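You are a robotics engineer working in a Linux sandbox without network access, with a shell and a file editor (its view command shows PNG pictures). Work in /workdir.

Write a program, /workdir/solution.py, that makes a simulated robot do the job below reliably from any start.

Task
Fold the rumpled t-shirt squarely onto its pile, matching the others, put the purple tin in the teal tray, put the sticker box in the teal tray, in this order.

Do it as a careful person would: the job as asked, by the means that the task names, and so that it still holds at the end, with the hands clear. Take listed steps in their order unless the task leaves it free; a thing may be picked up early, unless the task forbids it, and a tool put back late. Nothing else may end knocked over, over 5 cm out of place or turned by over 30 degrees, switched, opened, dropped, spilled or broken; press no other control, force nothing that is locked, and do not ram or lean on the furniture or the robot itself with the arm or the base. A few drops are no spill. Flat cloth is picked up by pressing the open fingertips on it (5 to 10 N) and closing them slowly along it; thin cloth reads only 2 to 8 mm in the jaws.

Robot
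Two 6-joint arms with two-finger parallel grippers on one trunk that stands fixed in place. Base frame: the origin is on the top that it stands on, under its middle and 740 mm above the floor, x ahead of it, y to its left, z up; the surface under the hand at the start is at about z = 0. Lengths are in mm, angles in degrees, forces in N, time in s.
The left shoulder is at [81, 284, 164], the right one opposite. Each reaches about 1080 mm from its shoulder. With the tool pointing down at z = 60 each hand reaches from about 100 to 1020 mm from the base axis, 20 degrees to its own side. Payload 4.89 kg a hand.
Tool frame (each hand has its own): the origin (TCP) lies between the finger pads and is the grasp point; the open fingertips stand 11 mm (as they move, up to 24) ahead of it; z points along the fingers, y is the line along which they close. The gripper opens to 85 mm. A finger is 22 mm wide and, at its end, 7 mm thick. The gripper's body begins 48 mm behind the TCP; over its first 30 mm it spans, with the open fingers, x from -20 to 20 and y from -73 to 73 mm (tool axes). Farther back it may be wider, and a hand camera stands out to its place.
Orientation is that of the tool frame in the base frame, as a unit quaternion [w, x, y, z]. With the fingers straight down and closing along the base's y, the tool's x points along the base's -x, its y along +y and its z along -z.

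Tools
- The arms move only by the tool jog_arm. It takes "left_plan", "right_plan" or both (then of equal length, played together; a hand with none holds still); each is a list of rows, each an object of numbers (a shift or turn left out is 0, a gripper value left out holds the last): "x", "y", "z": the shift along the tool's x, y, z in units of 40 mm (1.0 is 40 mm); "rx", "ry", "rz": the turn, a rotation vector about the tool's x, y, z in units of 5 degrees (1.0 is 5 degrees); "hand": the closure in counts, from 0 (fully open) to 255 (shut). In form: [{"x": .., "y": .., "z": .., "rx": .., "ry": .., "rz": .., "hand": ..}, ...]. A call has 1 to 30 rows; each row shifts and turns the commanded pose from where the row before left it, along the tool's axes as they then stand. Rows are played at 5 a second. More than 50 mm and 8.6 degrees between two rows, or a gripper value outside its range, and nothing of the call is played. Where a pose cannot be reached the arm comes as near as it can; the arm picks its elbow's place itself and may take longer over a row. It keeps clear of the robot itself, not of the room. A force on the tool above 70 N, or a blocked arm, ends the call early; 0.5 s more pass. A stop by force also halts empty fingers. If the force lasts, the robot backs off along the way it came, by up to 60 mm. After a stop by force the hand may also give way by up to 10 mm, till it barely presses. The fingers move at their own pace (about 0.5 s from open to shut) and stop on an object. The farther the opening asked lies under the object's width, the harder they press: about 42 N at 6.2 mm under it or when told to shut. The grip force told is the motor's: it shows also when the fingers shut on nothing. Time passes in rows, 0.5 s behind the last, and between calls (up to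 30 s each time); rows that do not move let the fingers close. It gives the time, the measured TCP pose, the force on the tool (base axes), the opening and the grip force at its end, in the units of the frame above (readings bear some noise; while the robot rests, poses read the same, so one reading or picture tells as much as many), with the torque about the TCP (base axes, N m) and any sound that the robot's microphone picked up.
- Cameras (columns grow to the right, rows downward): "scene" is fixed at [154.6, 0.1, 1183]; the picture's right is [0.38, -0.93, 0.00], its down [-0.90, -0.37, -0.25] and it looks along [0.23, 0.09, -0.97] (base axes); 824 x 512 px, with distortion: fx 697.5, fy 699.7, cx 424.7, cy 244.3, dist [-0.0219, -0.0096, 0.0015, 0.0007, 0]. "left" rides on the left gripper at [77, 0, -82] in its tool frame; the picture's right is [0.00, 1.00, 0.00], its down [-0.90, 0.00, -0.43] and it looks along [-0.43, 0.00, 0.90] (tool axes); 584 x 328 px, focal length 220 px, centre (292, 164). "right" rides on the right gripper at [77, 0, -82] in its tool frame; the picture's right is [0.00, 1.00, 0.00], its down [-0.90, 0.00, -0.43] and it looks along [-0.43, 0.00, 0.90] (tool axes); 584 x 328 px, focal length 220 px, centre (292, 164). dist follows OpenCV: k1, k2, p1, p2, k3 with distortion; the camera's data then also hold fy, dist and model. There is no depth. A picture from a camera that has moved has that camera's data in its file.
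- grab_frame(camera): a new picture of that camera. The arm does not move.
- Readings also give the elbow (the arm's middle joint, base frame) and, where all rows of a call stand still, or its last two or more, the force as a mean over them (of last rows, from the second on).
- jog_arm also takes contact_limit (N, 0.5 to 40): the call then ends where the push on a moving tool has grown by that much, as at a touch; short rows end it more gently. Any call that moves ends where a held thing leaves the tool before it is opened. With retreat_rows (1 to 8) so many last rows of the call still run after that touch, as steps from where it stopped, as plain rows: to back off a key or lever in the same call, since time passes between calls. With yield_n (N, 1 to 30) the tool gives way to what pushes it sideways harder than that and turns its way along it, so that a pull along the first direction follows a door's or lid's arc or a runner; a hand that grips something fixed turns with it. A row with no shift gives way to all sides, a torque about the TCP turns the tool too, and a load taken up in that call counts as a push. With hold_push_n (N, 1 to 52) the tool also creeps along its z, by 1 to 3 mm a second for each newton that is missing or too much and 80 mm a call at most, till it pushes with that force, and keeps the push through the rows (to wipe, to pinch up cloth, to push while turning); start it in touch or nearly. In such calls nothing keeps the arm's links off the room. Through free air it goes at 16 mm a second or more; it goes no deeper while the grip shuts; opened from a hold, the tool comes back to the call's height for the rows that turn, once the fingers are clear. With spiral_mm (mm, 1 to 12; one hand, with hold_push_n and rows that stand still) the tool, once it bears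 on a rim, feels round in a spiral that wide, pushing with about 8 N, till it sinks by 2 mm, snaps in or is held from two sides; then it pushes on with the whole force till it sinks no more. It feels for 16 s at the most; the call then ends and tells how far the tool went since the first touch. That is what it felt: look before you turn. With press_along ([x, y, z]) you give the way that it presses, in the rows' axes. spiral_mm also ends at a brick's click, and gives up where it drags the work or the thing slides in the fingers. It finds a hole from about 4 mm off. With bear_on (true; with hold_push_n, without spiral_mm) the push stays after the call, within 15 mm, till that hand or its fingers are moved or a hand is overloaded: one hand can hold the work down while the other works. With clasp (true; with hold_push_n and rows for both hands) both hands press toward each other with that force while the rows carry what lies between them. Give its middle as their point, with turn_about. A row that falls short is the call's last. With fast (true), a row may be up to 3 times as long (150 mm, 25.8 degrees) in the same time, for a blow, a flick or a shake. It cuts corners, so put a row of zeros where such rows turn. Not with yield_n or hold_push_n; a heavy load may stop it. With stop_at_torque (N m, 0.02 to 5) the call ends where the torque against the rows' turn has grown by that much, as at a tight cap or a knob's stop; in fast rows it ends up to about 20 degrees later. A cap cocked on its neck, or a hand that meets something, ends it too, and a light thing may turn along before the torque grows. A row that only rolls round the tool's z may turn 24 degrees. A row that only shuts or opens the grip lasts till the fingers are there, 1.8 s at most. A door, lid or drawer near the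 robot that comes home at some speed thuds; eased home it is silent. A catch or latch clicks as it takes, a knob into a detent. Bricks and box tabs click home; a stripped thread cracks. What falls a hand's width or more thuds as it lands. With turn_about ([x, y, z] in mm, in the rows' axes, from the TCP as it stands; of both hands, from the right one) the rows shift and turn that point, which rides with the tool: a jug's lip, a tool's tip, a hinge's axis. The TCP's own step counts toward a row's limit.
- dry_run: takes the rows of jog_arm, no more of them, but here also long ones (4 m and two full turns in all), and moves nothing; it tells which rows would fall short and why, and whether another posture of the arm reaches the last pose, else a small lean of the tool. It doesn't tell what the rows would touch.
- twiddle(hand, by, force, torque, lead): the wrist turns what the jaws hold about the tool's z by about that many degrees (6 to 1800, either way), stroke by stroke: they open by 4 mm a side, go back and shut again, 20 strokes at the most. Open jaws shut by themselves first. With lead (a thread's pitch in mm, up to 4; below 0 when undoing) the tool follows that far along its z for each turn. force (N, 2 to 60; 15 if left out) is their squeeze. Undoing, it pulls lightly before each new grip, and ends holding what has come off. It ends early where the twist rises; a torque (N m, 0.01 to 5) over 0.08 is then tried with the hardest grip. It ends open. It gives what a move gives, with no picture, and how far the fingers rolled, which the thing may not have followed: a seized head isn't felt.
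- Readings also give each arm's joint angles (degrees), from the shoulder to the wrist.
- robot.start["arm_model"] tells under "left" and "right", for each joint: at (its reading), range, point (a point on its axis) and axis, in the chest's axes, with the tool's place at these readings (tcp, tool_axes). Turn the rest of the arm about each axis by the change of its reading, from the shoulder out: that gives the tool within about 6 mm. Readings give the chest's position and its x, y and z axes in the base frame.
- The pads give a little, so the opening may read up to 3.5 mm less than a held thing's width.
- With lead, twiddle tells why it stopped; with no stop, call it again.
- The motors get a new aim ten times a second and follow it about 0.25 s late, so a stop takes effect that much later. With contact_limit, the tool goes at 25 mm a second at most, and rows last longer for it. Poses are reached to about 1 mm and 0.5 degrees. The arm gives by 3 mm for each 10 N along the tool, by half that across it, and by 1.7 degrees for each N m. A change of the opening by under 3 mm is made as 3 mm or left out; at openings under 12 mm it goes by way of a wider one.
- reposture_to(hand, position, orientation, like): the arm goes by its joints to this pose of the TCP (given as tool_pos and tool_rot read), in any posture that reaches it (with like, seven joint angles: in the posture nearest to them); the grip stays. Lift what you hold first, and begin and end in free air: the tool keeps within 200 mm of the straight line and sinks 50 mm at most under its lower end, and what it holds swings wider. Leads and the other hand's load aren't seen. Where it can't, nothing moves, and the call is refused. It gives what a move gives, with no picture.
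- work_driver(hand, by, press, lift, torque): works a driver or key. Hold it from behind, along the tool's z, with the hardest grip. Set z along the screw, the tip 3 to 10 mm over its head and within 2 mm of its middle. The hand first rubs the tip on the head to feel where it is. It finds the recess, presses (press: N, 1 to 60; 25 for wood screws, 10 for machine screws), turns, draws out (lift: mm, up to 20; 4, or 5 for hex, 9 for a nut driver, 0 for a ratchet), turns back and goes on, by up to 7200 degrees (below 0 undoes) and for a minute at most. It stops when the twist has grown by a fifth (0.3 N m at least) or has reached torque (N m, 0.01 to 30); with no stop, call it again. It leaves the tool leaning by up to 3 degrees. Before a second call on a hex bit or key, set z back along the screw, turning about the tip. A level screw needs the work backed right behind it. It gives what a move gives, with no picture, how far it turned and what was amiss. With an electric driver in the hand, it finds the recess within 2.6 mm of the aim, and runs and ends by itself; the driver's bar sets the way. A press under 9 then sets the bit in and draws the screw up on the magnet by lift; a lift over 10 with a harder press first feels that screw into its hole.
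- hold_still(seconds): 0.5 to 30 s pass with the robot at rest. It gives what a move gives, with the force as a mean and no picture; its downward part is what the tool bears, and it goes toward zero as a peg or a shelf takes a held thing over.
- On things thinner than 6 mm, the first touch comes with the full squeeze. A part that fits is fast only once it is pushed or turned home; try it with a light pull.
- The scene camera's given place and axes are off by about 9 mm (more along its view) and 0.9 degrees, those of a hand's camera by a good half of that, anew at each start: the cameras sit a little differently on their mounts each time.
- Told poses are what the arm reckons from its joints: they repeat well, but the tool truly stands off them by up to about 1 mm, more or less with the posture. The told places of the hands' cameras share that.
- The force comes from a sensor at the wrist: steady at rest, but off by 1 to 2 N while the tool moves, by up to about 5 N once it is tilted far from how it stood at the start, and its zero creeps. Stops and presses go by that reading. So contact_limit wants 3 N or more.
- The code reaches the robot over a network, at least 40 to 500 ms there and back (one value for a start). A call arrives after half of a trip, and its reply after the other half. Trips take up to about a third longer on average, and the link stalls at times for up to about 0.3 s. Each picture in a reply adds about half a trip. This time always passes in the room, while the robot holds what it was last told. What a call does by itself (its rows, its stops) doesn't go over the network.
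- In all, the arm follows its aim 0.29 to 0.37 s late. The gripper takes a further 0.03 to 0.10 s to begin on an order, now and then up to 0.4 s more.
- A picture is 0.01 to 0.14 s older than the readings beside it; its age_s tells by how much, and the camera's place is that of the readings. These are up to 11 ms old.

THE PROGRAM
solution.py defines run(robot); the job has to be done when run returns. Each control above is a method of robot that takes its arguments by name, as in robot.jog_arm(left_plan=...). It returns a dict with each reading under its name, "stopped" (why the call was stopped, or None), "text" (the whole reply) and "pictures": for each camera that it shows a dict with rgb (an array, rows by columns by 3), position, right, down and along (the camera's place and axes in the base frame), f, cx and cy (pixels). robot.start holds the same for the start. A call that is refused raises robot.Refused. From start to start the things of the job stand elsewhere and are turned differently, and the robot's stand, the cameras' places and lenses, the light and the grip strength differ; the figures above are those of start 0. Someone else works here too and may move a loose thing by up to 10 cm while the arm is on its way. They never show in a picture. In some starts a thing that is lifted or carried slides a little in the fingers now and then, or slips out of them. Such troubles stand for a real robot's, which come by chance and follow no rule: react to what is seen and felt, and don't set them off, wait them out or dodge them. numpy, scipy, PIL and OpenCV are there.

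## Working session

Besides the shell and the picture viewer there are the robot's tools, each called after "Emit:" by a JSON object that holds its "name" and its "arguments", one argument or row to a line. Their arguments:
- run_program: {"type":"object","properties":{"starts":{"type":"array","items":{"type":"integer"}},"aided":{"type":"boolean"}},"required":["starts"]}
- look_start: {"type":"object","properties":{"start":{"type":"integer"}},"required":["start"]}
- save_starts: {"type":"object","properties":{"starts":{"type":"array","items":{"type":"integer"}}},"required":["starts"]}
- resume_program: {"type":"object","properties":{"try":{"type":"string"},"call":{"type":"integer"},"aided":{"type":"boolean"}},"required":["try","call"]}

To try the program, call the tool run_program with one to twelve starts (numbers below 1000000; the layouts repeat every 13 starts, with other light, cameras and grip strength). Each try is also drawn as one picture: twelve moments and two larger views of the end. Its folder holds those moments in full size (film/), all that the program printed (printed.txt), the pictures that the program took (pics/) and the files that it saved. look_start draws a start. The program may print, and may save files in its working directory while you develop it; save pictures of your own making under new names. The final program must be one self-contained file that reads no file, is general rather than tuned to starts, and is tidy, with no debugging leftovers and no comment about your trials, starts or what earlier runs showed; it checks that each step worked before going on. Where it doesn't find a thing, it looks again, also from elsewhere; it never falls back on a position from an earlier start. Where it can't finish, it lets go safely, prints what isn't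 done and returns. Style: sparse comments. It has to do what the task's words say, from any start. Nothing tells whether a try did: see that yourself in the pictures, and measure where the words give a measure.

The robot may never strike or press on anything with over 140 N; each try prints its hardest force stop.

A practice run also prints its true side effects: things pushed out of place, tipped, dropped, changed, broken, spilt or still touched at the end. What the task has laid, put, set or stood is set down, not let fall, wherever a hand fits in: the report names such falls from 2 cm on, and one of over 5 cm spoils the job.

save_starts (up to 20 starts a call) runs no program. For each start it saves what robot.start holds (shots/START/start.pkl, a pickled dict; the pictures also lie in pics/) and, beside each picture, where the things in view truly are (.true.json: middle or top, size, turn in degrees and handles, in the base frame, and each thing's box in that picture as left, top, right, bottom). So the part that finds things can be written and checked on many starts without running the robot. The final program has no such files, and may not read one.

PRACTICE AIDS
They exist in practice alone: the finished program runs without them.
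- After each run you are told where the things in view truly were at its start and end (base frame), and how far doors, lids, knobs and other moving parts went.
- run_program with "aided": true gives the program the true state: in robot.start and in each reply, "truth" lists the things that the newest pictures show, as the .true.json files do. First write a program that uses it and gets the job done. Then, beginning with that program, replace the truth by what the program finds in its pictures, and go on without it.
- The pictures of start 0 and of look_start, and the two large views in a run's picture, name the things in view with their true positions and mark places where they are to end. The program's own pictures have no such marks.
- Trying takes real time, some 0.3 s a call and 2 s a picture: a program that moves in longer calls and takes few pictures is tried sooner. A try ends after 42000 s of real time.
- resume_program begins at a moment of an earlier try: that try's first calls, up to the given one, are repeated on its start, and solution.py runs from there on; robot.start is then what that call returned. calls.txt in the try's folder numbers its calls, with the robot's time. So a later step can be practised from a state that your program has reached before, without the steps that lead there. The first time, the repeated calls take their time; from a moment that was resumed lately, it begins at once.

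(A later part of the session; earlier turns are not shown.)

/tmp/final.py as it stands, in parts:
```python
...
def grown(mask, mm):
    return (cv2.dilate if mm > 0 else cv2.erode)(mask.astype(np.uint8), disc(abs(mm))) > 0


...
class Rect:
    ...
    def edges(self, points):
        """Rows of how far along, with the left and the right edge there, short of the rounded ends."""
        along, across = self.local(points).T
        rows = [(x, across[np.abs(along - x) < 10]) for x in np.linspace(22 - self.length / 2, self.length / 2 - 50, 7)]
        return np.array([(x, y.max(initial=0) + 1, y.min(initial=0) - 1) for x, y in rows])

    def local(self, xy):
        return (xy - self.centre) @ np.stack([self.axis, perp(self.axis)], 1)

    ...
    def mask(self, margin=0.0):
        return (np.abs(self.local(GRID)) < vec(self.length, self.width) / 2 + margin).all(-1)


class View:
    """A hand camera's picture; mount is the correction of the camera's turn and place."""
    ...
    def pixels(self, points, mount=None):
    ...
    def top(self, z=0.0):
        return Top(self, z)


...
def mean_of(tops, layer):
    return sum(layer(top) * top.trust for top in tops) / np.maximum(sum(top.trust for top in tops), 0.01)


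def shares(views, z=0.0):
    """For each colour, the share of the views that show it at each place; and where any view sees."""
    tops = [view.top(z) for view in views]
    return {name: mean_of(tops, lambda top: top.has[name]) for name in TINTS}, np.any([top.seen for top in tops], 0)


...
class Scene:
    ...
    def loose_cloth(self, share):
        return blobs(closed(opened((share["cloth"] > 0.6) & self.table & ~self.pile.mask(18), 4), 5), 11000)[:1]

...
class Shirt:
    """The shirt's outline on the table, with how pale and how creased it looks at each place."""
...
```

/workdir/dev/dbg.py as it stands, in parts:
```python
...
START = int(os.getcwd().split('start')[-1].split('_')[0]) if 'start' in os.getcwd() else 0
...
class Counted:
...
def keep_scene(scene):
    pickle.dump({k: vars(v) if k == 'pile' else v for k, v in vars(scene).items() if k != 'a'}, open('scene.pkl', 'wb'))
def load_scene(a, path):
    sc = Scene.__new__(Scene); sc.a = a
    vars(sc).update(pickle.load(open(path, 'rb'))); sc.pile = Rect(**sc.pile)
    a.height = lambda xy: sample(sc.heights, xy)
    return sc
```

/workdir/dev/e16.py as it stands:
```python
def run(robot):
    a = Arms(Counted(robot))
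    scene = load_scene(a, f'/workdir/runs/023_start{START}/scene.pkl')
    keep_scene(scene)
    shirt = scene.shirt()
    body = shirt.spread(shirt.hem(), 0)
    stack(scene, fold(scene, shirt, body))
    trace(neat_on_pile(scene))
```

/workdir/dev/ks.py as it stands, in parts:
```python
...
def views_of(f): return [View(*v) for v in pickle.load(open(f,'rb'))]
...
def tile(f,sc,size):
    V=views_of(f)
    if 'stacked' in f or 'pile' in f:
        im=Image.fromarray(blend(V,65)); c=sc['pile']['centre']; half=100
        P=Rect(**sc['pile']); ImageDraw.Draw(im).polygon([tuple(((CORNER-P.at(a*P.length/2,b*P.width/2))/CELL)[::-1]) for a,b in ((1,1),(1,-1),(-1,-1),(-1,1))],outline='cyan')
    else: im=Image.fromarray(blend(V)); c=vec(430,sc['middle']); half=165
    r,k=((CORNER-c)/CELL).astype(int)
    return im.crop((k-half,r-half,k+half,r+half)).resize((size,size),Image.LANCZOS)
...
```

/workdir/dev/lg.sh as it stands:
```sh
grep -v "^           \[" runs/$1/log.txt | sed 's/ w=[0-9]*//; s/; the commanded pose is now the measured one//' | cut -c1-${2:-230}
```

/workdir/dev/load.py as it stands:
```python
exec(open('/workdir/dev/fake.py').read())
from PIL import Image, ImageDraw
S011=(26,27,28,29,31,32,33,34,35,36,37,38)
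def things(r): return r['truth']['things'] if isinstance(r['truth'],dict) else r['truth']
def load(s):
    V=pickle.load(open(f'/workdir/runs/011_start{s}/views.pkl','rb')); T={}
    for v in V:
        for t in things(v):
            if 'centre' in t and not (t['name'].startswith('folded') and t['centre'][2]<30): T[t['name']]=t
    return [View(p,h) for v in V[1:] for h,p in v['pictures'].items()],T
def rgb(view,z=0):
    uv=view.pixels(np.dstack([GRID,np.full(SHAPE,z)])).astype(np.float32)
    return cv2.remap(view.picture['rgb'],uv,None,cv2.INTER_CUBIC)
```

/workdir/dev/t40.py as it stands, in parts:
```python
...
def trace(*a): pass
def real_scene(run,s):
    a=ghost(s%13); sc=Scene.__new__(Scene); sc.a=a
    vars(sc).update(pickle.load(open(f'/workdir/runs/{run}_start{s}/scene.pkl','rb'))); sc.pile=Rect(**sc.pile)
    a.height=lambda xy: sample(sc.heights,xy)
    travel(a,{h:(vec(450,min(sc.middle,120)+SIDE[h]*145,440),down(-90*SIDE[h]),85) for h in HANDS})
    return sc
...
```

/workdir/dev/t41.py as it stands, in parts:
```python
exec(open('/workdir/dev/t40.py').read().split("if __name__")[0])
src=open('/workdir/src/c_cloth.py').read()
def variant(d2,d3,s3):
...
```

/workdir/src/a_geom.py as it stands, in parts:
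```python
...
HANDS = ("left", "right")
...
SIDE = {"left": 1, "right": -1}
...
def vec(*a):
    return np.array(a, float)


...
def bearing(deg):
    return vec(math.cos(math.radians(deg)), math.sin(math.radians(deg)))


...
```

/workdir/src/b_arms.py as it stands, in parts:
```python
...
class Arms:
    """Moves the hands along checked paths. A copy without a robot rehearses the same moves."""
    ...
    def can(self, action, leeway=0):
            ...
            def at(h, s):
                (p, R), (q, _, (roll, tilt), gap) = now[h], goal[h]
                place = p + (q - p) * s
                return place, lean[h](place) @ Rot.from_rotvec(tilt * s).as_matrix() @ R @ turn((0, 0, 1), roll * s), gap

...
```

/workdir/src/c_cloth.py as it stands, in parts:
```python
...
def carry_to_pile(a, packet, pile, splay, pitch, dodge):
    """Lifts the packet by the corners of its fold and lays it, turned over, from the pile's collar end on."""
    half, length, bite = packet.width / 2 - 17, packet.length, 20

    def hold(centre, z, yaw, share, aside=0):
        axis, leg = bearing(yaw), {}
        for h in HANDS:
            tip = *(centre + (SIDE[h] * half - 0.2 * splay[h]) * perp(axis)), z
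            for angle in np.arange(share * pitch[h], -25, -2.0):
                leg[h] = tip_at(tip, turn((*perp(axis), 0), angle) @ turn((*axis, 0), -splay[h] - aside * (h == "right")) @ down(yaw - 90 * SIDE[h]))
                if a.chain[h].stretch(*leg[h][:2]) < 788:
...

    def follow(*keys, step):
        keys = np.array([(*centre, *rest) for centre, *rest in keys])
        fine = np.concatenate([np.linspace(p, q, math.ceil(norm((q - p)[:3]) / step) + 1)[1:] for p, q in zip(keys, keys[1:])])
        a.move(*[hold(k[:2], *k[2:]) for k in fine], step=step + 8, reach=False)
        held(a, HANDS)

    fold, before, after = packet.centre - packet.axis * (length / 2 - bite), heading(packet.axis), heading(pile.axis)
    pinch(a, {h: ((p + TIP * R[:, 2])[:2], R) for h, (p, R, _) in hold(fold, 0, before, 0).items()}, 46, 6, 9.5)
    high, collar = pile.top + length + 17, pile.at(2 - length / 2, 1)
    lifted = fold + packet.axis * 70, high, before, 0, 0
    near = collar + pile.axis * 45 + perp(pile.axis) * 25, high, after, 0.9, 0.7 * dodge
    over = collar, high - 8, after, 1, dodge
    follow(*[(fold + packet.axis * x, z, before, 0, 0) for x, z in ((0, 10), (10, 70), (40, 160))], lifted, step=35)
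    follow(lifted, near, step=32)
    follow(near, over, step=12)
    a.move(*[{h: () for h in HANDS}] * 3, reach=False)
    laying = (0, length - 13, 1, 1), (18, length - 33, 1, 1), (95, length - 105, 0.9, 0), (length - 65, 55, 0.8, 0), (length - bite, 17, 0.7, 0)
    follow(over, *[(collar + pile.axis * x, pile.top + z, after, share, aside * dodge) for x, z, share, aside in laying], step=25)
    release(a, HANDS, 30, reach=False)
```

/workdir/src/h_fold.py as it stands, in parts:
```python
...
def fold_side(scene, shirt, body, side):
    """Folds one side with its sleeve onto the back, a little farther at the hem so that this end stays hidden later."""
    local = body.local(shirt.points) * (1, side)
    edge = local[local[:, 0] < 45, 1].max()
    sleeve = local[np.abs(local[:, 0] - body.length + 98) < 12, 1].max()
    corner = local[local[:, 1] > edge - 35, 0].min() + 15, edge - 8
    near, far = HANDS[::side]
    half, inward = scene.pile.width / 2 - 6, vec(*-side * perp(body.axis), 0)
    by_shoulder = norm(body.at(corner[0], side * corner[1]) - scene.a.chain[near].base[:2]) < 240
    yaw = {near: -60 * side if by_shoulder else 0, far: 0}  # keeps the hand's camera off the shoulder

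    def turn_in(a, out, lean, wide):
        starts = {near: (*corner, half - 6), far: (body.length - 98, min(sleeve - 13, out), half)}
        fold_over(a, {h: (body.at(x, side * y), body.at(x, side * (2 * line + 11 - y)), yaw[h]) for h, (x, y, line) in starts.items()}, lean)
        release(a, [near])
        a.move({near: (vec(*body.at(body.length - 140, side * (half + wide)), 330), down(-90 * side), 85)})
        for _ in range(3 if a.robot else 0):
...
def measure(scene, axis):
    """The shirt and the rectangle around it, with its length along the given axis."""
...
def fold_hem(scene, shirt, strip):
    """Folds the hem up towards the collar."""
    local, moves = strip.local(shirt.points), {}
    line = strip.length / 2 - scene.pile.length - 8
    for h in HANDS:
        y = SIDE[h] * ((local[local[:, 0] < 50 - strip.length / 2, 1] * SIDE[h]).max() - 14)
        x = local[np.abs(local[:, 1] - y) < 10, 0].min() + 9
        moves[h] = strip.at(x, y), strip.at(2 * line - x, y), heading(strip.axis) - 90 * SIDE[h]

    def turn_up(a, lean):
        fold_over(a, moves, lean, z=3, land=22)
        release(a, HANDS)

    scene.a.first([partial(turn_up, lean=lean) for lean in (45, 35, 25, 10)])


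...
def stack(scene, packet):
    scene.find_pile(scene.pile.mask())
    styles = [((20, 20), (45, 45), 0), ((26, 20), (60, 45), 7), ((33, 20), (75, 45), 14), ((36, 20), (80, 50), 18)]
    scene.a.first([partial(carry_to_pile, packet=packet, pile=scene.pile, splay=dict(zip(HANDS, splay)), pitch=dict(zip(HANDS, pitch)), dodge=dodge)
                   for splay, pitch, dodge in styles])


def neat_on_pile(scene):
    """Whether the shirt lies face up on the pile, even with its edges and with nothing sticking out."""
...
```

```bash
cd /workdir; python3 - <<'E'
def sub(p,*pairs):
    s=open(p).read()
    for a,b in pairs:
        assert s.count(a)==1,(p,a)
        s=s.replace(a,b)
    open(p,'w').write(s)
sub('src/h_fold.py',
("base[:2]) < 240","base[:2]) < 232"),
('''    for h in HANDS:
        y = SIDE[h] * ((local[local[:, 0] < 50 - strip.length / 2, 1] * SIDE[h]).max() - 14)
''','''    across = local[local[:, 0] < 50 - strip.length / 2, 1]
    for h in HANDS:
        y = (across.max() + across.min()) / 2 + SIDE[h] * max(np.ptp(across) / 2 - 14, 63)
'''))
E
cat > dev/t45.py <<'E'
exec(open('/workdir/dev/ks.py').read().split("if __name__")[0])
T=[]
for f in sorted(glob.glob('/workdir/runs/02[235]_start*/k*stacked.pkl')):
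    d=f.rsplit('/',1)[0]; sc=pickle.load(open(d+'/scene.pkl','rb')); pile=Rect(**sc['pile']); V=views_of(f)
    tops=[v.top(pile.top+34) for v in V]
    cloth=mean_of(tops,lambda t:t.has['cloth'])>0.6
    red=mean_of(tops,lambda t:ndi.gaussian_filter(t.tint[...,0],1))
    zone=Rect(pile.at(20,0),pile.axis,pile.length-70,pile.width-36).mask()
    pale=grown((np.median(red[zone&cloth])-red>0.12)|~cloth,6)
    plain=(zone&~pale).astype(np.float32)
    def dev(t):
        b=[ndi.gaussian_filter(t.light*plain,s)/(ndi.gaussian_filter(plain,s)+1e-3) for s in (1.5,10)]
        return np.abs(b[0]-b[1])
    e=mean_of(tops,dev); m=plain>0
    val=(e[m]>0.07).mean()
    t=tile(f,sc,225); ImageDraw.Draw(t).text((3,3),f'{d[-3:]} {val:.3f} {e[m].mean():.3f}'); T.append((val,t))
T.sort(key=lambda x:x[0])
W=Image.new('RGB',(225*8,225*((len(T)+7)//8)))
for i,(v,t) in enumerate(T): W.paste(t,(i%8*225,i//8*225))
W.save('/workdir/pics/v.png')
E
python3 dev/t45.py
```

```text
(no output)
```

View /workdir/pics/v.png

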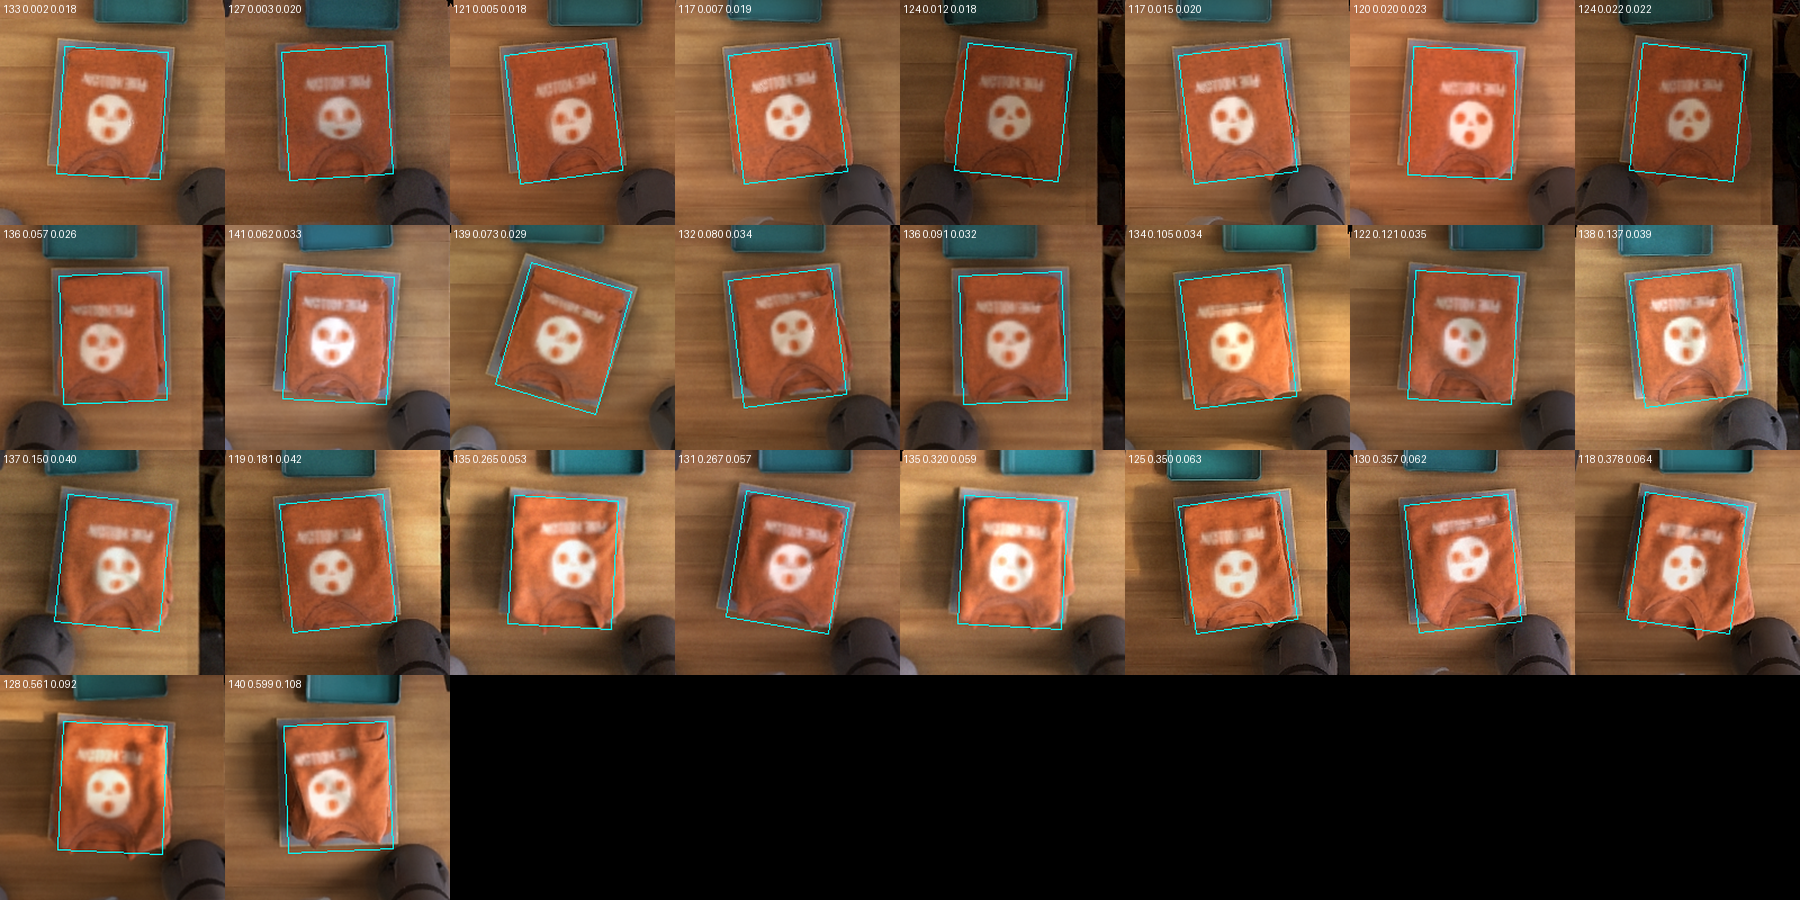

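```bash
cd /workdir; for s in 022_start117 022_start120 022_start121 022_start127 023_start130 023_start131 023_start132 023_start133 023_start134 023_start135 023_start138 023_start139 023_start140 023_start141; do echo == $s; sh dev/lg.sh $s 250 | tac | sed -n '/KEEP.*stacked/,/KEEP.*pile/p' | sed '/KEEP.*pile/q' | tac | grep "^    #" | sed -n '4,5p;9,10p' | sed -E 's/^ +#[0-9]+ t=[0-9.]+ //; s/\{.*\} //' | cut -c1-170; done
```

```text
== 022_start117
n=8 | l [418, 116, 33] e=[1, -2, -9] F=[-0.2, 1.1, 7.2] g=7.2/10.8 | r [433, -27, 34] e=[0, -1, -7] F=[-0.1, -0.7, 7.8] g=7.6/12.8  
n=10  | l [486, 125, 326] e=[0, -1, -3] F=[-0.9, -0.1, -1.3] g=6.8/9.5 | r [502, -19, 326] e=[0, -1, -2] F=[1.3, 0.1, -0.3] g=6.8/11.3  
n=16  | l [368, -199, 84] e=[-2, -1, -1] F=[-4.2, 0.0, 7.3] g=8.0/12.7 | r [386, -343, 84] e=[-2, -1, -1] F=[-2.7, -0.8, 8.3] g=8.0/13.8  
n=1  | l [368, -199, 84] e=[-2, -1, -1] F=[-0.7, 0.3, 0.3] g=30.4/0.0 | r [386, -343, 84] e=[-2, -1, -1] F=[0.4, -0.7, 1.2] g=30.4/0.0  
== 022_start120
n=8 | l [420, 148, 33] e=[0, -3, -9] F=[0.9, -0.7, 8.6] g=6.8/15.7 | r [432, 0, 35] e=[0, -3, -6] F=[0.5, 0.9, 7.3] g=6.1/10.4  
n=10  | l [492, 155, 325] e=[2, 0, -3] F=[0.0, -1.5, 0.0] g=6.5/14.2 | r [502, 7, 326] e=[0, -1, -2] F=[-0.7, 1.5, 0.6] g=4.6/31.9  
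n=16  | l [389, -149, 83] e=[1, -1, 0] F=[-2.0, 0.0, 11.1] g=7.2/17.2 | r [379, -295, 83] e=[-2, 0, 1] F=[-6.9, 0.9, 12.6] g=5.3/32.4  
n=1  | l [390, -149, 84] e=[2, -1, 1] F=[1.6, -0.6, 3.6] g=30.4/0.1 | r [380, -296, 84] e=[-2, 0, 2] F=[-0.2, 0.4, 0.5] g=30.4/0.0  
== 022_start121
n=8 | l [427, 129, 32] e=[1, -3, -9] F=[-0.6, -0.3, 7.1] g=6.5/23.5 | r [438, -5, 33] e=[1, -2, -8] F=[0.8, -2.0, 8.6] g=5.9/22.0  
n=10  | l [496, 138, 325] e=[0, 0, -3] F=[-0.5, -0.9, -1.0] g=6.5/24.0 | r [506, 1, 323] e=[0, -1, -5] F=[0.6, -1.5, -1.3] g=4.9/39.7  
n=16  | l [376, -164, 84] e=[-2, 0, 0] F=[-3.1, 0.2, 6.3] g=5.6/39.8 | r [390, -300, 83] e=[-2, -1, -1] F=[-4.1, -1.0, 9.3] g=5.2/40.1  
n=1  | l [376, -164, 84] e=[-2, 0, 0] F=[-0.5, 0.2, 0.8] g=30.4/0.0 | r [391, -300, 84] e=[-1, -1, 0] F=[1.0, -0.5, -0.3] g=29.5/0.0  
== 022_start127
n=8 | l [411, 95, 33] e=[0, -2, -8] F=[1.1, -1.1, 7.3] g=7.6/17.1 | r [428, -49, 34] e=[0, -2, -7] F=[-0.7, 1.5, 7.2] g=7.2/15.5  
n=10  | l [483, 105, 328] e=[2, 0, -4] F=[0.0, -0.8, -1.4] g=6.8/14.1 | r [499, -41, 328] e=[1, -1, -3] F=[-0.7, 1.2, 0.2] g=6.8/13.5  
n=16  | l [385, -194, 81] e=[1, -1, -1] F=[-2.8, -2.2, 5.1] g=7.2/15.5 | r [392, -340, 80] e=[-1, 0, -2] F=[-2.8, 0.7, 8.4] g=5.2/7.8  
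n=1  | l [386, -195, 81] e=[1, -1, -2] F=[-0.9, -1.0, 0.7] g=30.0/0.0 | r [392, -340, 80] e=[0, 0, -2] F=[-1.3, 0.2, 2.6] g=30.0/0.2  
== 023_start130
n=9 | l [432, 132, 32] e=[1, -3, -10] F=[0.4, 0.5, 10.1] g=7.0/21.2 | r [446, -22, 33] e=[2, -2, -8] F=[-0.5, 0.2, 11.1] g=8.9/19.6  
n=9  | l [502, 141, 310] e=[0, 0, -5] F=[0.1, -1.0, -1.7] g=7.0/20.7 | r [514, -17, 310] e=[1, -2, -5] F=[-1.0, 1.2, -1.0] g=7.0/16.8  
n=15  | l [362, -197, 82] e=[0, 0, -2] F=[-5.5, -1.1, 5.3] g=7.8/22.0 | r [378, -354, 83] e=[-2, -1, -1] F=[-8.7, 0.1, 11.7] g=9.6/23.2  
n=1  | l [362, -198, 83] e=[0, -1, -1] F=[-2.1, -0.4, -0.1] g=30.0/0.0 | r [378, -353, 84] e=[-2, -1, 0] F=[-2.3, -0.1, -1.9] g=29.6/0.1  
== 023_start131
n=9 | l [460, 118, 32] e=[1, -2, -10] F=[1.2, 0.8, 9.8] g=7.5/18.0 | r [461, -22, 32] e=[1, -4, -9] F=[0.0, 0.1, 10.0] g=7.5/17.6  
n=9  | l [528, 121, 304] e=[-1, 0, -4] F=[0.2, 0.5, -0.6] g=7.2/16.6 | r [530, -19, 303] e=[0, -2, -4] F=[-1.0, -0.2, -0.2] g=7.5/18.0  
n=15  | l [380, -214, 82] e=[-3, 0, -2] F=[-2.4, -0.3, 5.3] g=7.2/18.1 | r [357, -352, 82] e=[-3, -1, -2] F=[-5.1, 3.5, 9.9] g=8.4/22.0  
n=1  | l [381, -214, 83] e=[-2, 0, -1] F=[0.7, 0.0, 0.3] g=30.0/0.0 | r [357, -352, 83] e=[-3, -1, -2] F=[1.1, 1.7, -0.3] g=29.7/0.0  
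== 023_start132
n=9 | l [429, 139, 32] e=[0, -2, -9] F=[-0.1, 2.0, 10.6] g=6.7/31.8 | r [440, 2, 32] e=[0, -3, -9] F=[1.0, 0.9, 10.3] g=8.1/22.0  
n=9  | l [500, 147, 309] e=[1, 1, -4] F=[-0.5, 0.2, 0.1] g=6.7/30.7 | r [512, 10, 308] e=[2, -1, -5] F=[0.3, -0.7, -0.2] g=7.0/18.8  
n=15  | l [372, -192, 84] e=[-1, 0, 0] F=[-1.9, 0.7, 3.9] g=6.7/30.8 | r [388, -328, 83] e=[-2, 0, -1] F=[-3.2, -1.1, 6.6] g=7.8/21.0  
n=1  | l [372, -193, 83] e=[-1, 0, -1] F=[1.0, 0.8, -0.7] g=30.3/0.1 | r [388, -328, 83] e=[-2, -1, -1] F=[0.5, -0.1, 0.4] g=30.3/0.1  
== 023_start133
n=9 | l [437, 143, 32] e=[-1, -4, -9] F=[0.1, -1.1, 10.2] g=7.9/16.0 | r [436, 12, 33] e=[1, -2, -9] F=[0.9, -0.2, 9.9] g=7.2/15.5  
n=9  | l [510, 144, 310] e=[2, -1, -5] F=[0.0, -1.3, -1.2] g=7.2/15.3 | r [505, 11, 311] e=[0, -2, -4] F=[0.3, 0.8, -0.4] g=6.8/14.6  
n=15  | l [376, -157, 82] e=[-1, -1, -2] F=[-3.5, -1.5, 5.6] g=7.9/16.8 | r [370, -289, 83] e=[-3, -1, -1] F=[-3.7, 0.8, 10.0] g=8.4/18.0  
n=1  | l [377, -158, 83] e=[0, -1, -1] F=[-0.5, -0.8, 0.7] g=30.4/0.0 | r [369, -290, 84] e=[-3, -1, 0] F=[1.7, 0.6, -0.3] g=30.4/0.0  
== 023_start134
n=9 | l [448, 119, 32] e=[1, -3, -9] F=[1.2, -0.1, 9.7] g=8.2/17.1 | r [452, -24, 33] e=[0, -4, -8] F=[0.6, -0.3, 10.3] g=8.2/11.9  
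n=9  | l [517, 123, 310] e=[0, -2, -5] F=[-0.2, -0.2, -1.6] g=7.9/15.5 | r [523, -19, 311] e=[1, -2, -5] F=[0.2, -0.2, -0.4] g=7.6/9.6  
n=15  | l [367, -159, 81] e=[-1, -1, -3] F=[-3.2, -1.7, 6.1] g=8.2/17.5 | r [384, -300, 82] e=[-1, -1, -2] F=[-3.8, 0.1, 9.1] g=7.9/21.5  
n=1  | l [367, -159, 82] e=[0, -1, -3] F=[0.4, -1.4, -0.3] g=30.0/0.1 | r [384, -300, 82] e=[-2, -1, -2] F=[0.4, -0.4, 0.9] g=30.4/0.0  
== 023_start135
n=9 | l [419, 149, 32] e=[0, -3, -9] F=[1.0, 1.4, 10.2] g=8.0/14.6 | r [425, 5, 33] e=[1, -2, -8] F=[2.3, 1.1, 10.7] g=8.0/24.8  
n=10  | l [491, 155, 322] e=[2, 0, -4] F=[0.1, 1.6, 0.5] g=7.2/12.8 | r [496, 9, 320] e=[1, -2, -6] F=[0.4, 0.3, -0.8] g=7.2/23.3  
n=16  | l [380, -168, 82] e=[0, -1, -2] F=[-0.7, 2.8, 4.1] g=8.0/14.8 | r [370, -314, 83] e=[-2, -2, -1] F=[-3.3, -0.2, 9.0] g=8.0/25.0  
n=1  | l [380, -168, 82] e=[0, -1, -2] F=[1.3, 2.8, -0.3] g=29.6/0.0 | r [370, -313, 84] e=[-2, -1, -1] F=[2.2, -0.5, 0.0] g=30.4/0.1  
== 023_start138
n=9 | l [432, 109, 31] e=[-1, -6, -10] F=[-0.4, 1.6, 10.5] g=8.5/15.8 | r [432, -15, 33] e=[-1, -1, -8] F=[-1.1, 0.8, 9.5] g=8.5/15.1  
n=9  | l [504, 115, 306] e=[1, 1, -3] F=[-2.4, -0.4, -0.2] g=7.5/14.2 | r [503, -14, 308] e=[0, 1, -4] F=[-0.8, 0.5, -0.5] g=8.1/12.7  
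n=15  | l [382, -227, 74] e=[1, -1, -1] F=[-6.2, -1.0, 6.4] g=7.2/12.7 | r [391, -356, 82] e=[-1, -1, -1] F=[-4.1, 1.1, 5.4] g=8.1/13.3  
n=1  | l [384, -227, 75] e=[2, 0, 0] F=[-0.1, -1.0, 3.7] g=29.2/0.1 | r [391, -356, 82] e=[-1, -1, -1] F=[-1.2, 0.3, 0.7] g=30.0/0.0  
== 023_start139
n=9 | l [447, 209, 33] e=[0, -3, -9] F=[2.5, 0.5, 10.4] g=8.0/20.1 | r [448, 73, 33] e=[1, -3, -8] F=[1.3, 1.3, 9.5] g=8.0/18.1  
n=9  | l [516, 211, 305] e=[0, -2, -3] F=[1.1, 0.0, -0.2] g=8.0/19.3 | r [516, 76, 303] e=[-1, -1, -5] F=[1.5, 0.8, -0.1] g=7.2/15.2  
n=15  | l [373, -141, 82] e=[-2, 0, -1] F=[-5.3, 1.4, 8.2] g=8.8/23.2 | r [333, -272, 82] e=[-2, -1, -1] F=[-2.6, 3.8, 7.0] g=8.3/18.9  
n=1  | l [373, -141, 82] e=[-1, 0, 0] F=[-0.2, 0.6, -0.5] g=30.1/0.1 | r [333, -272, 82] e=[-2, -1, 0] F=[1.4, 0.8, -0.4] g=29.6/0.0  
== 023_start140
n=9 | l [439, 92, 31] e=[2, -4, -10] F=[1.5, -1.6, 10.3] g=7.2/21.7 | r [445, -55, 32] e=[0, -2, -9] F=[0.8, 1.8, 10.2] g=8.4/23.0  
n=9  | l [507, 98, 304] e=[0, -2, -6] F=[-0.5, -1.6, -2.2] g=6.7/20.6 | r [515, -50, 306] e=[0, -1, -4] F=[-0.3, 0.4, -0.6] g=7.7/21.9  
n=15  | l [370, -191, 80] e=[0, -1, -4] F=[-4.7, -3.2, 5.5] g=7.9/22.9 | r [381, -339, 84] e=[-2, -1, -1] F=[-4.8, -3.7, 12.6] g=8.4/22.7  
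n=1  | l [371, -190, 81] e=[0, -1, -3] F=[-0.9, -2.2, -2.0] g=30.5/0.1 | r [382, -339, 85] e=[-1, -1, 1] F=[-0.7, -3.4, 0.9] g=29.5/0.1  
== 023_start141
n=9 | l [455, 115, 31] e=[0, -3, -11] F=[1.2, -0.5, 9.8] g=8.5/11.9 | r [462, -16, 33] e=[1, -4, -8] F=[2.3, 0.1, 10.5] g=8.1/13.4  
n=9  | l [525, 120, 306] e=[0, -1, -5] F=[-0.6, -0.5, -0.5] g=8.1/10.8 | r [531, -8, 307] e=[1, 0, -4] F=[0.8, -0.8, 0.0] g=7.6/11.8  
n=15  | l [373, -193, 81] e=[0, -1, -4] F=[-3.8, 0.5, 4.3] g=8.7/12.5 | r [364, -321, 84] e=[-3, 0, 0] F=[-4.8, -1.7, 9.4] g=8.1/12.9  
n=1  | l [373, -192, 82] e=[0, -1, -3] F=[-1.2, 0.9, -0.2] g=30.4/0.0 | r [365, -320, 85] e=[-2, 1, 0] F=[0.6, -2.2, 0.6] g=30.4/0.1  
```

```bash
cd /workdir; python3 - <<'E'
def sub(p,*pairs):
    s=open(p).read()
    for a,b in pairs:
        assert s.count(a)==1,(p,a)
        s=s.replace(a,b)
    open(p,'w').write(s)
sub('src/c_cloth.py',
('''    laying = (0, length - 13, 1, 1), (18, length - 33, 1, 1), (95, length - 105, 0.9, 0), (length - 65, 55, 0.8, 0), (length - bite, 17, 0.7, 0)
    follow(over, *[(collar + pile.axis * x, pile.top + z, after, share, aside * dodge) for x, z, share, aside in laying], step=25)
''','''    laying = [(0, length - 13, 1, dodge), (18, length - 33, 1, dodge), (95, length - 105, 0.9, 0),
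              (length - 65, 55, 0.8, -20), (length - bite, 19, 0.7, -35)]  # ends with both corners tipped outwards
    follow(over, *[(collar + pile.axis * x, pile.top + z, after, *rest) for x, z, *rest in laying], step=25)
'''))
E
cat > dev/t46.py <<'E'
exec(open('/workdir/dev/t40.py').read().split("if __name__")[0])
for run,s in [('023',x) for x in range(130,142)]+[('024',12)]:
    sc=real_scene(run,s); out=[]
    for splay,pitch,dodge in [((20, 20), (45, 45), 0), ((26, 20), (60, 45), 7), ((33, 20), (75, 45), 14), ((36, 20), (80, 50), 18)]:
        act=partial(carry_to_pile,packet=Rect(vec(540,sc.middle),bearing(2.5),225,172),pile=sc.pile,splay=dict(zip(HANDS,splay)),pitch=dict(zip(HANDS,pitch)),dodge=dodge)
        out.append(int(sc.a.can(act))+int(sc.a.can(act,10)))
    print(s,s%13,out)
E
python3 dev/t46.py
cat > dev/e17.py <<'E'


def run(robot):
    a = Arms(Counted(robot))
    scene = load_scene(a, f'/workdir/runs/023_start{START}/scene.pkl')
    keep_scene(scene)
    import glob
    load = lambda tag: [View(*v) for v in pickle.load(open(sorted(glob.glob(f'/workdir/runs/023_start{START}/k*{tag}.pkl'))[-1], 'rb'))]
    log = open(f'/workdir/runs/023_start{START}/log.txt').read()
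    axis = bearing(float(log.split('STRIP ')[-1].split()[0]))
    scene.shirt = lambda V=load('shirt'): (lambda share: Shirt(scene.loose_cloth(share)[0], share["grey"] > 0.6, [v.top(3) for v in V]))(shares(V)[0])
    scene.look_at_pile = lambda c: load('pile')
    shirt, packet = measure(scene, axis)
    _, left, right = packet.edges(shirt.points)[0]
    stack(scene, Rect(packet.at(0, (left + right) / 2), packet.axis, packet.length, left - right))
    del scene.look_at_pile
    trace(neat_on_pile(scene))
E
sh dev/mk.sh e17.py; sed -n 160,166p runs/023_start131/calls.txt
```

```text
130 0 [2, 2, 2, 2]
131 1 [2, 2, 2, 2]
132 2 [2, 2, 2, 2]
133 3 [2, 2, 2, 2]
134 4 [2, 2, 2, 2]
135 5 [2, 2, 2, 2]
136 6 [0, 0, 2, 2]
137 7 [0, 0, 2, 2]
138 8 [2, 2, 2, 2]
139 9 [2, 2, 2, 2]
140 10 [2, 2, 2, 2]
141 11 [2, 2, 2, 2]
12 12 [2, 2, 2, 2]
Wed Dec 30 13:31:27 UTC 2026
160 327.1 s grab_frame
161 327.7 s dry_run
162 329.7 s jog_arm
163 330.1 s grab_frame
164 331.5 s dry_run
165 331.9 s dry_run
166 335.8 s jog_arm
```

Emit:
{"name": "resume_program", "arguments": {
  "try": "023_start131",
  "call": 162,
  "aided": true
}}

```text
start 131: the program ran to its end; ended at 381 s after 22 calls; force stops 0; side effects: none; picture: runs/026_start131/film.png
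truly, at the start (base frame, mm): orange t-shirt middle [512.0, 41.0, 32.0], its own corners (two of the hem, then the upper outer ends) [[591.0, 45.0, 1.0], [519.0, 36.0, 1.0], [463.0, 139.0, 1.0], [567.0, -36.0, 1.0]], the middle of its top edge [428.0, 63.0, 5.0], 20% lying open; purple tin middle [583.0, -261.0, 9.0], turned 79.0 degrees; tee tray top [482.0, -303.0, 4.0], turned 90.0 degrees; sticker box middle [574.0, -354.0, 10.0], turned 89.0 degrees; teal tray middle [482.0, -303.0, 11.0], turned 90.0 degrees
truly, at the end (base frame, mm): orange t-shirt middle [284.0, -274.0, 69.0], its own corners (two of the hem, then the upper outer ends) [[186.0, -310.0, 58.0], [222.0, -228.0, 64.0], [277.0, -217.0, 63.0], [252.0, -314.0, 63.0]], the middle of its top edge [170.0, -256.0, 55.0], 26% lying open; purple tin middle [583.0, -261.0, 9.0], turned 79.0 degrees; tee tray top [482.0, -303.0, 4.0], turned 90.0 degrees; sticker box middle [574.0, -354.0, 10.0], turned 89.0 degrees; folded orange t-shirt middle [264.0, -269.0, 43.0], turned 81.0 degrees; teal tray middle [482.0, -303.0, 11.0], turned 90.0 degrees; folded orange t-shirt middle [267.0, -256.0, 22.0], turned 78.0 degrees; shirt board middle [266.0, -264.0, 6.0], turned 79.0 degrees
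```

```bash
cd /workdir; sh dev/lg.sh 026_start131 200 | grep -v "^KEEP" | cut -c1-200; cat > dev/kcmp.py <<'E'
exec(open('/workdir/dev/ks.py').read().split("if __name__")[0])
rows=[]
for d in sys.argv[1:]:
    f=sorted(glob.glob(f'/workdir/runs/{d}/k*stacked.pkl'))[-1]
    V=views_of(f); sc=pickle.load(open(f'/workdir/runs/{d}/scene.pkl','rb')); T=[tile(f,sc,330)]
    for v in V[:2]:
        u=v.pixels(np.r_[sc['pile']['centre'],65]); T.append(Image.fromarray(v.picture['rgb']).crop((int(u[0])-90,int(u[1])-90,int(u[0])+90,int(u[1])+90)).resize((330,330),Image.LANCZOS).rotate(180))
    ImageDraw.Draw(T[0]).text((3,3),d); rows.append(T)
W=Image.new('RGB',(330*len(rows),330*3))
for i,T in enumerate(rows):
    for j,t in enumerate(T): W.paste(t,(i*330,j*330))
W.save('/workdir/pics/v.png')
E
python3 dev/kcmp.py 023_start131 026_start131
```

```text
RECT [550, 47] 0.6 220 173 0.931 [[-88.0, 87.0, -85.0], [-63.0, 86.0, -84.0], [-39.0, 86.0, -84.0], [-14.0, 86.0, -86.0], [11.0, 86.0, -87.0], [35.0, 85.0, -87.0], [60.0, 85.0, -85.0]]
    #3 t=336.2 n=14  | l [459, 119, 112] e=[0, -1, 1] F=[0.5, 1.0, -0.2] g=45.9/0.0 | r [461, -18, 112] e=[1, 0, 0] F=[-0.2, -0.7, 0.3] g=45.9/0.2  
    #4 t=337.6 n=2  | l [459, 118, 62] e=[0, -2, 1] F=[0.6, 0.7, 0.3] g=45.9/0.1 | r [461, -17, 62] e=[0, 1, 1] F=[-0.6, -0.5, 0.3] g=45.9/0.1  
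    #5 t=339.5 n=2 {'contact_limit': 12} | l [460, 118, 43] e=[1, -2, 1] F=[0.8, 1.1, 0.4] g=45.9/0.0 | r [461, -17, 43] e=[1, 1, 1] F=[-0.4, -0.7, 0.8] g=45.9/0.1  
    #6 t=348.9 n=9 {'hold_push_n': 9.5} | l [460, 114, 32] e=[1, -7, -9] F=[0.0, 0.5, 9.8] g=7.2/18.8 | r [462, -21, 33] e=[2, -3, -9] F=[1.1, -0.2, 10.2] g=8.1/22.0  
    #7 t=351.8 n=9  | l [529, 120, 303] e=[0, -1, -5] F=[0.7, -0.4, -0.5] g=6.9/17.7 | r [531, -19, 303] e=[0, -2, -5] F=[-0.3, 0.5, -0.5] g=7.5/20.6  
    #8 t=355.7 n=14  | l [237, -166, 298] e=[0, -1, -4] F=[0.9, -0.8, 0.0] g=6.3/16.6 | r [213, -301, 299] e=[-1, 0, -3] F=[0.9, 3.3, -1.8] g=7.2/19.3  
    #9 t=357.7 n=5  | l [190, -183, 290] e=[1, -1, -3] F=[1.4, -0.7, 0.0] g=6.3/16.7 | r [166, -318, 290] e=[-1, 0, -3] F=[1.2, 3.9, -1.5] g=7.2/19.3  
    #10 t=359.4 n=3  | l [190, -183, 290] e=[1, -1, -3] F=[1.2, -0.8, 0.2] g=6.3/17.0 | r [166, -318, 290] e=[-1, 0, -3] F=[1.7, 4.0, -1.4] g=7.2/19.3  
    #11 t=363.5 n=15  | l [382, -216, 84] e=[-1, -1, -3] F=[-2.2, -1.6, 6.3] g=7.2/18.5 | r [355, -366, 84] e=[-3, -1, -3] F=[-2.8, 5.5, 4.5] g=7.5/21.4  
    #12 t=365.6 n=1  | l [382, -216, 84] e=[-1, -2, -3] F=[0.7, -0.3, 0.3] g=29.7/0.0 | r [355, -365, 83] e=[-3, -1, -4] F=[-0.3, 2.5, -0.3] g=29.7/0.1  
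    #13 t=367.2 n=2  | l [400, -207, 161] e=[0, -1, -4] F=[0.7, -0.2, 0.0] g=29.7/0.1 | r [370, -377, 162] e=[-3, -2, -4] F=[0.2, 2.8, -0.7] g=29.7/0.2  
    #16 t=369.3 n=1  | l [400, -207, 166] e=[0, -1, -4] F=[0.5, -0.3, 0.1] g=29.7/0.1  
    #17 t=373.2 n=14  | l [401, 284, 467] e=[1, -1, -3] F=[-0.1, -0.1, -0.5] g=29.7/0.1  
    #18 t=376.8 n=13  | r [422, -342, 336] e=[-1, -2, -4] F=[0.0, 2.2, -1.2] g=85.2/0.0  
    #21 t=379.9 n=5  | r [423, -202, 336] e=[0, -2, -4] F=[0.3, 1.8, 0.2] g=85.2/0.0  
PILE over [[far, left], [near, right]] [[-0.0, -2.0], [-1.0, 4.0]] bulge [6, 7] aside -1 logo 4164 [-4.87178539 -1.40236633] top 42.0
True
```

View /workdir/pics/v.png

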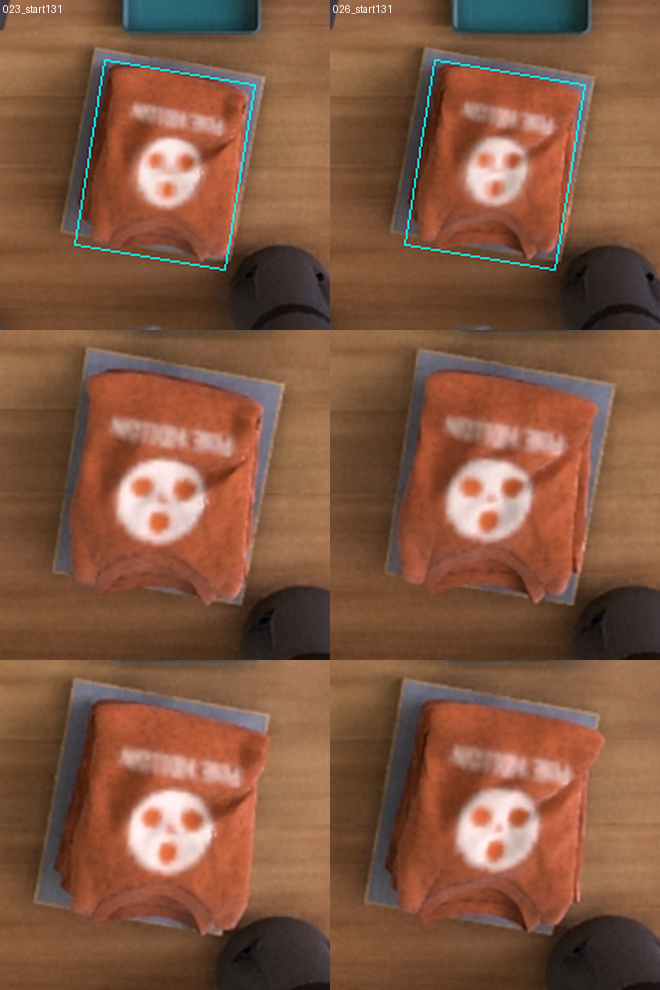

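```bash
cd /workdir; cp src/c_cloth.py /tmp/c_keep.py; sed -i 's/packet.length, 20$/packet.length, 17/; s/\.items()}, 46, 6, 9.5)/.items()}, 41, 6, 9.5)/' src/c_cloth.py; diff /tmp/c_keep.py src/c_cloth.py; sh dev/mk.sh e17.py; cp /tmp/c_keep.py src/c_cloth.py
```

```text
118c118
<     half, length, bite = packet.width / 2 - 17, packet.length, 20
---
>     half, length, bite = packet.width / 2 - 17, packet.length, 17
137c137
<     pinch(a, {h: ((p + TIP * R[:, 2])[:2], R) for h, (p, R, _) in hold(fold, 0, before, 0).items()}, 46, 6, 9.5)
---
>     pinch(a, {h: ((p + TIP * R[:, 2])[:2], R) for h, (p, R, _) in hold(fold, 0, before, 0).items()}, 41, 6, 9.5)
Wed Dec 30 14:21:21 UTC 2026
```

Emit:
{"name": "resume_program", "arguments": {
  "try": "023_start131",
  "call": 162,
  "aided": true
}}

```text
start 131: the program ran to its end; ended at 383 s after 22 calls; force stops 0; side effects: none; picture: runs/027_start131/film.png
truly, at the start (base frame, mm): orange t-shirt middle [512.0, 41.0, 32.0], its own corners (two of the hem, then the upper outer ends) [[591.0, 45.0, 1.0], [519.0, 36.0, 1.0], [463.0, 139.0, 1.0], [567.0, -36.0, 1.0]], the middle of its top edge [428.0, 63.0, 5.0], 20% lying open; purple tin middle [583.0, -261.0, 9.0], turned 79.0 degrees; tee tray top [482.0, -303.0, 4.0], turned 90.0 degrees; sticker box middle [574.0, -354.0, 10.0], turned 89.0 degrees; teal tray middle [482.0, -303.0, 11.0], turned 90.0 degrees
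truly, at the end (base frame, mm): orange t-shirt middle [283.0, -274.0, 70.0], its own corners (two of the hem, then the upper outer ends) [[192.0, -322.0, 56.0], [213.0, -224.0, 59.0], [270.0, -212.0, 67.0], [252.0, -323.0, 70.0]], the middle of its top edge [171.0, -252.0, 55.0], 26% lying open; purple tin middle [583.0, -261.0, 9.0], turned 79.0 degrees; tee tray top [482.0, -303.0, 4.0], turned 90.0 degrees; sticker box middle [574.0, -354.0, 10.0], turned 89.0 degrees; folded orange t-shirt middle [264.0, -269.0, 43.0], turned 81.0 degrees; teal tray middle [482.0, -303.0, 11.0], turned 90.0 degrees; folded orange t-shirt middle [267.0, -256.0, 22.0], turned 78.0 degrees; shirt board middle [266.0, -264.0, 6.0], turned 79.0 degrees
```

```bash
cd /workdir; sh dev/lg.sh 027_start131 200 | grep -E "#(6|7|11) |PILE" | cut -c1-200; python3 dev/kcmp.py 023_start131 026_start131 027_start131
```

```text
    #6 t=351.0 n=8 {'hold_push_n': 9.5} | l [458, 113, 32] e=[2, -7, -9] F=[0.7, 0.1, 10.1] g=7.5/19.6 | r [458, -20, 33] e=[1, -2, -9] F=[-0.2, 0.7, 10.0] g=6.9/22.4  
    #7 t=353.9 n=9  | l [526, 119, 303] e=[0, -2, -5] F=[0.4, 0.4, -0.6] g=7.2/18.9 | r [527, -18, 304] e=[0, -1, -4] F=[-0.4, -0.1, -0.4] g=6.3/20.7  
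    #11 t=365.6 n=15  | l [384, -215, 82] e=[-1, -1, -5] F=[-2.0, -2.7, 6.0] g=7.5/21.1 | r [361, -367, 86] e=[0, -2, -1] F=[-3.0, 6.1, 3.3] g=5.1/41.9  
PILE over [[far, left], [near, right]] [[-0.0, -5.0], [-8.0, 8.0]] bulge [1, 9] aside 2 logo 4840 [-1.83418866  2.04289506] top 40.0
```

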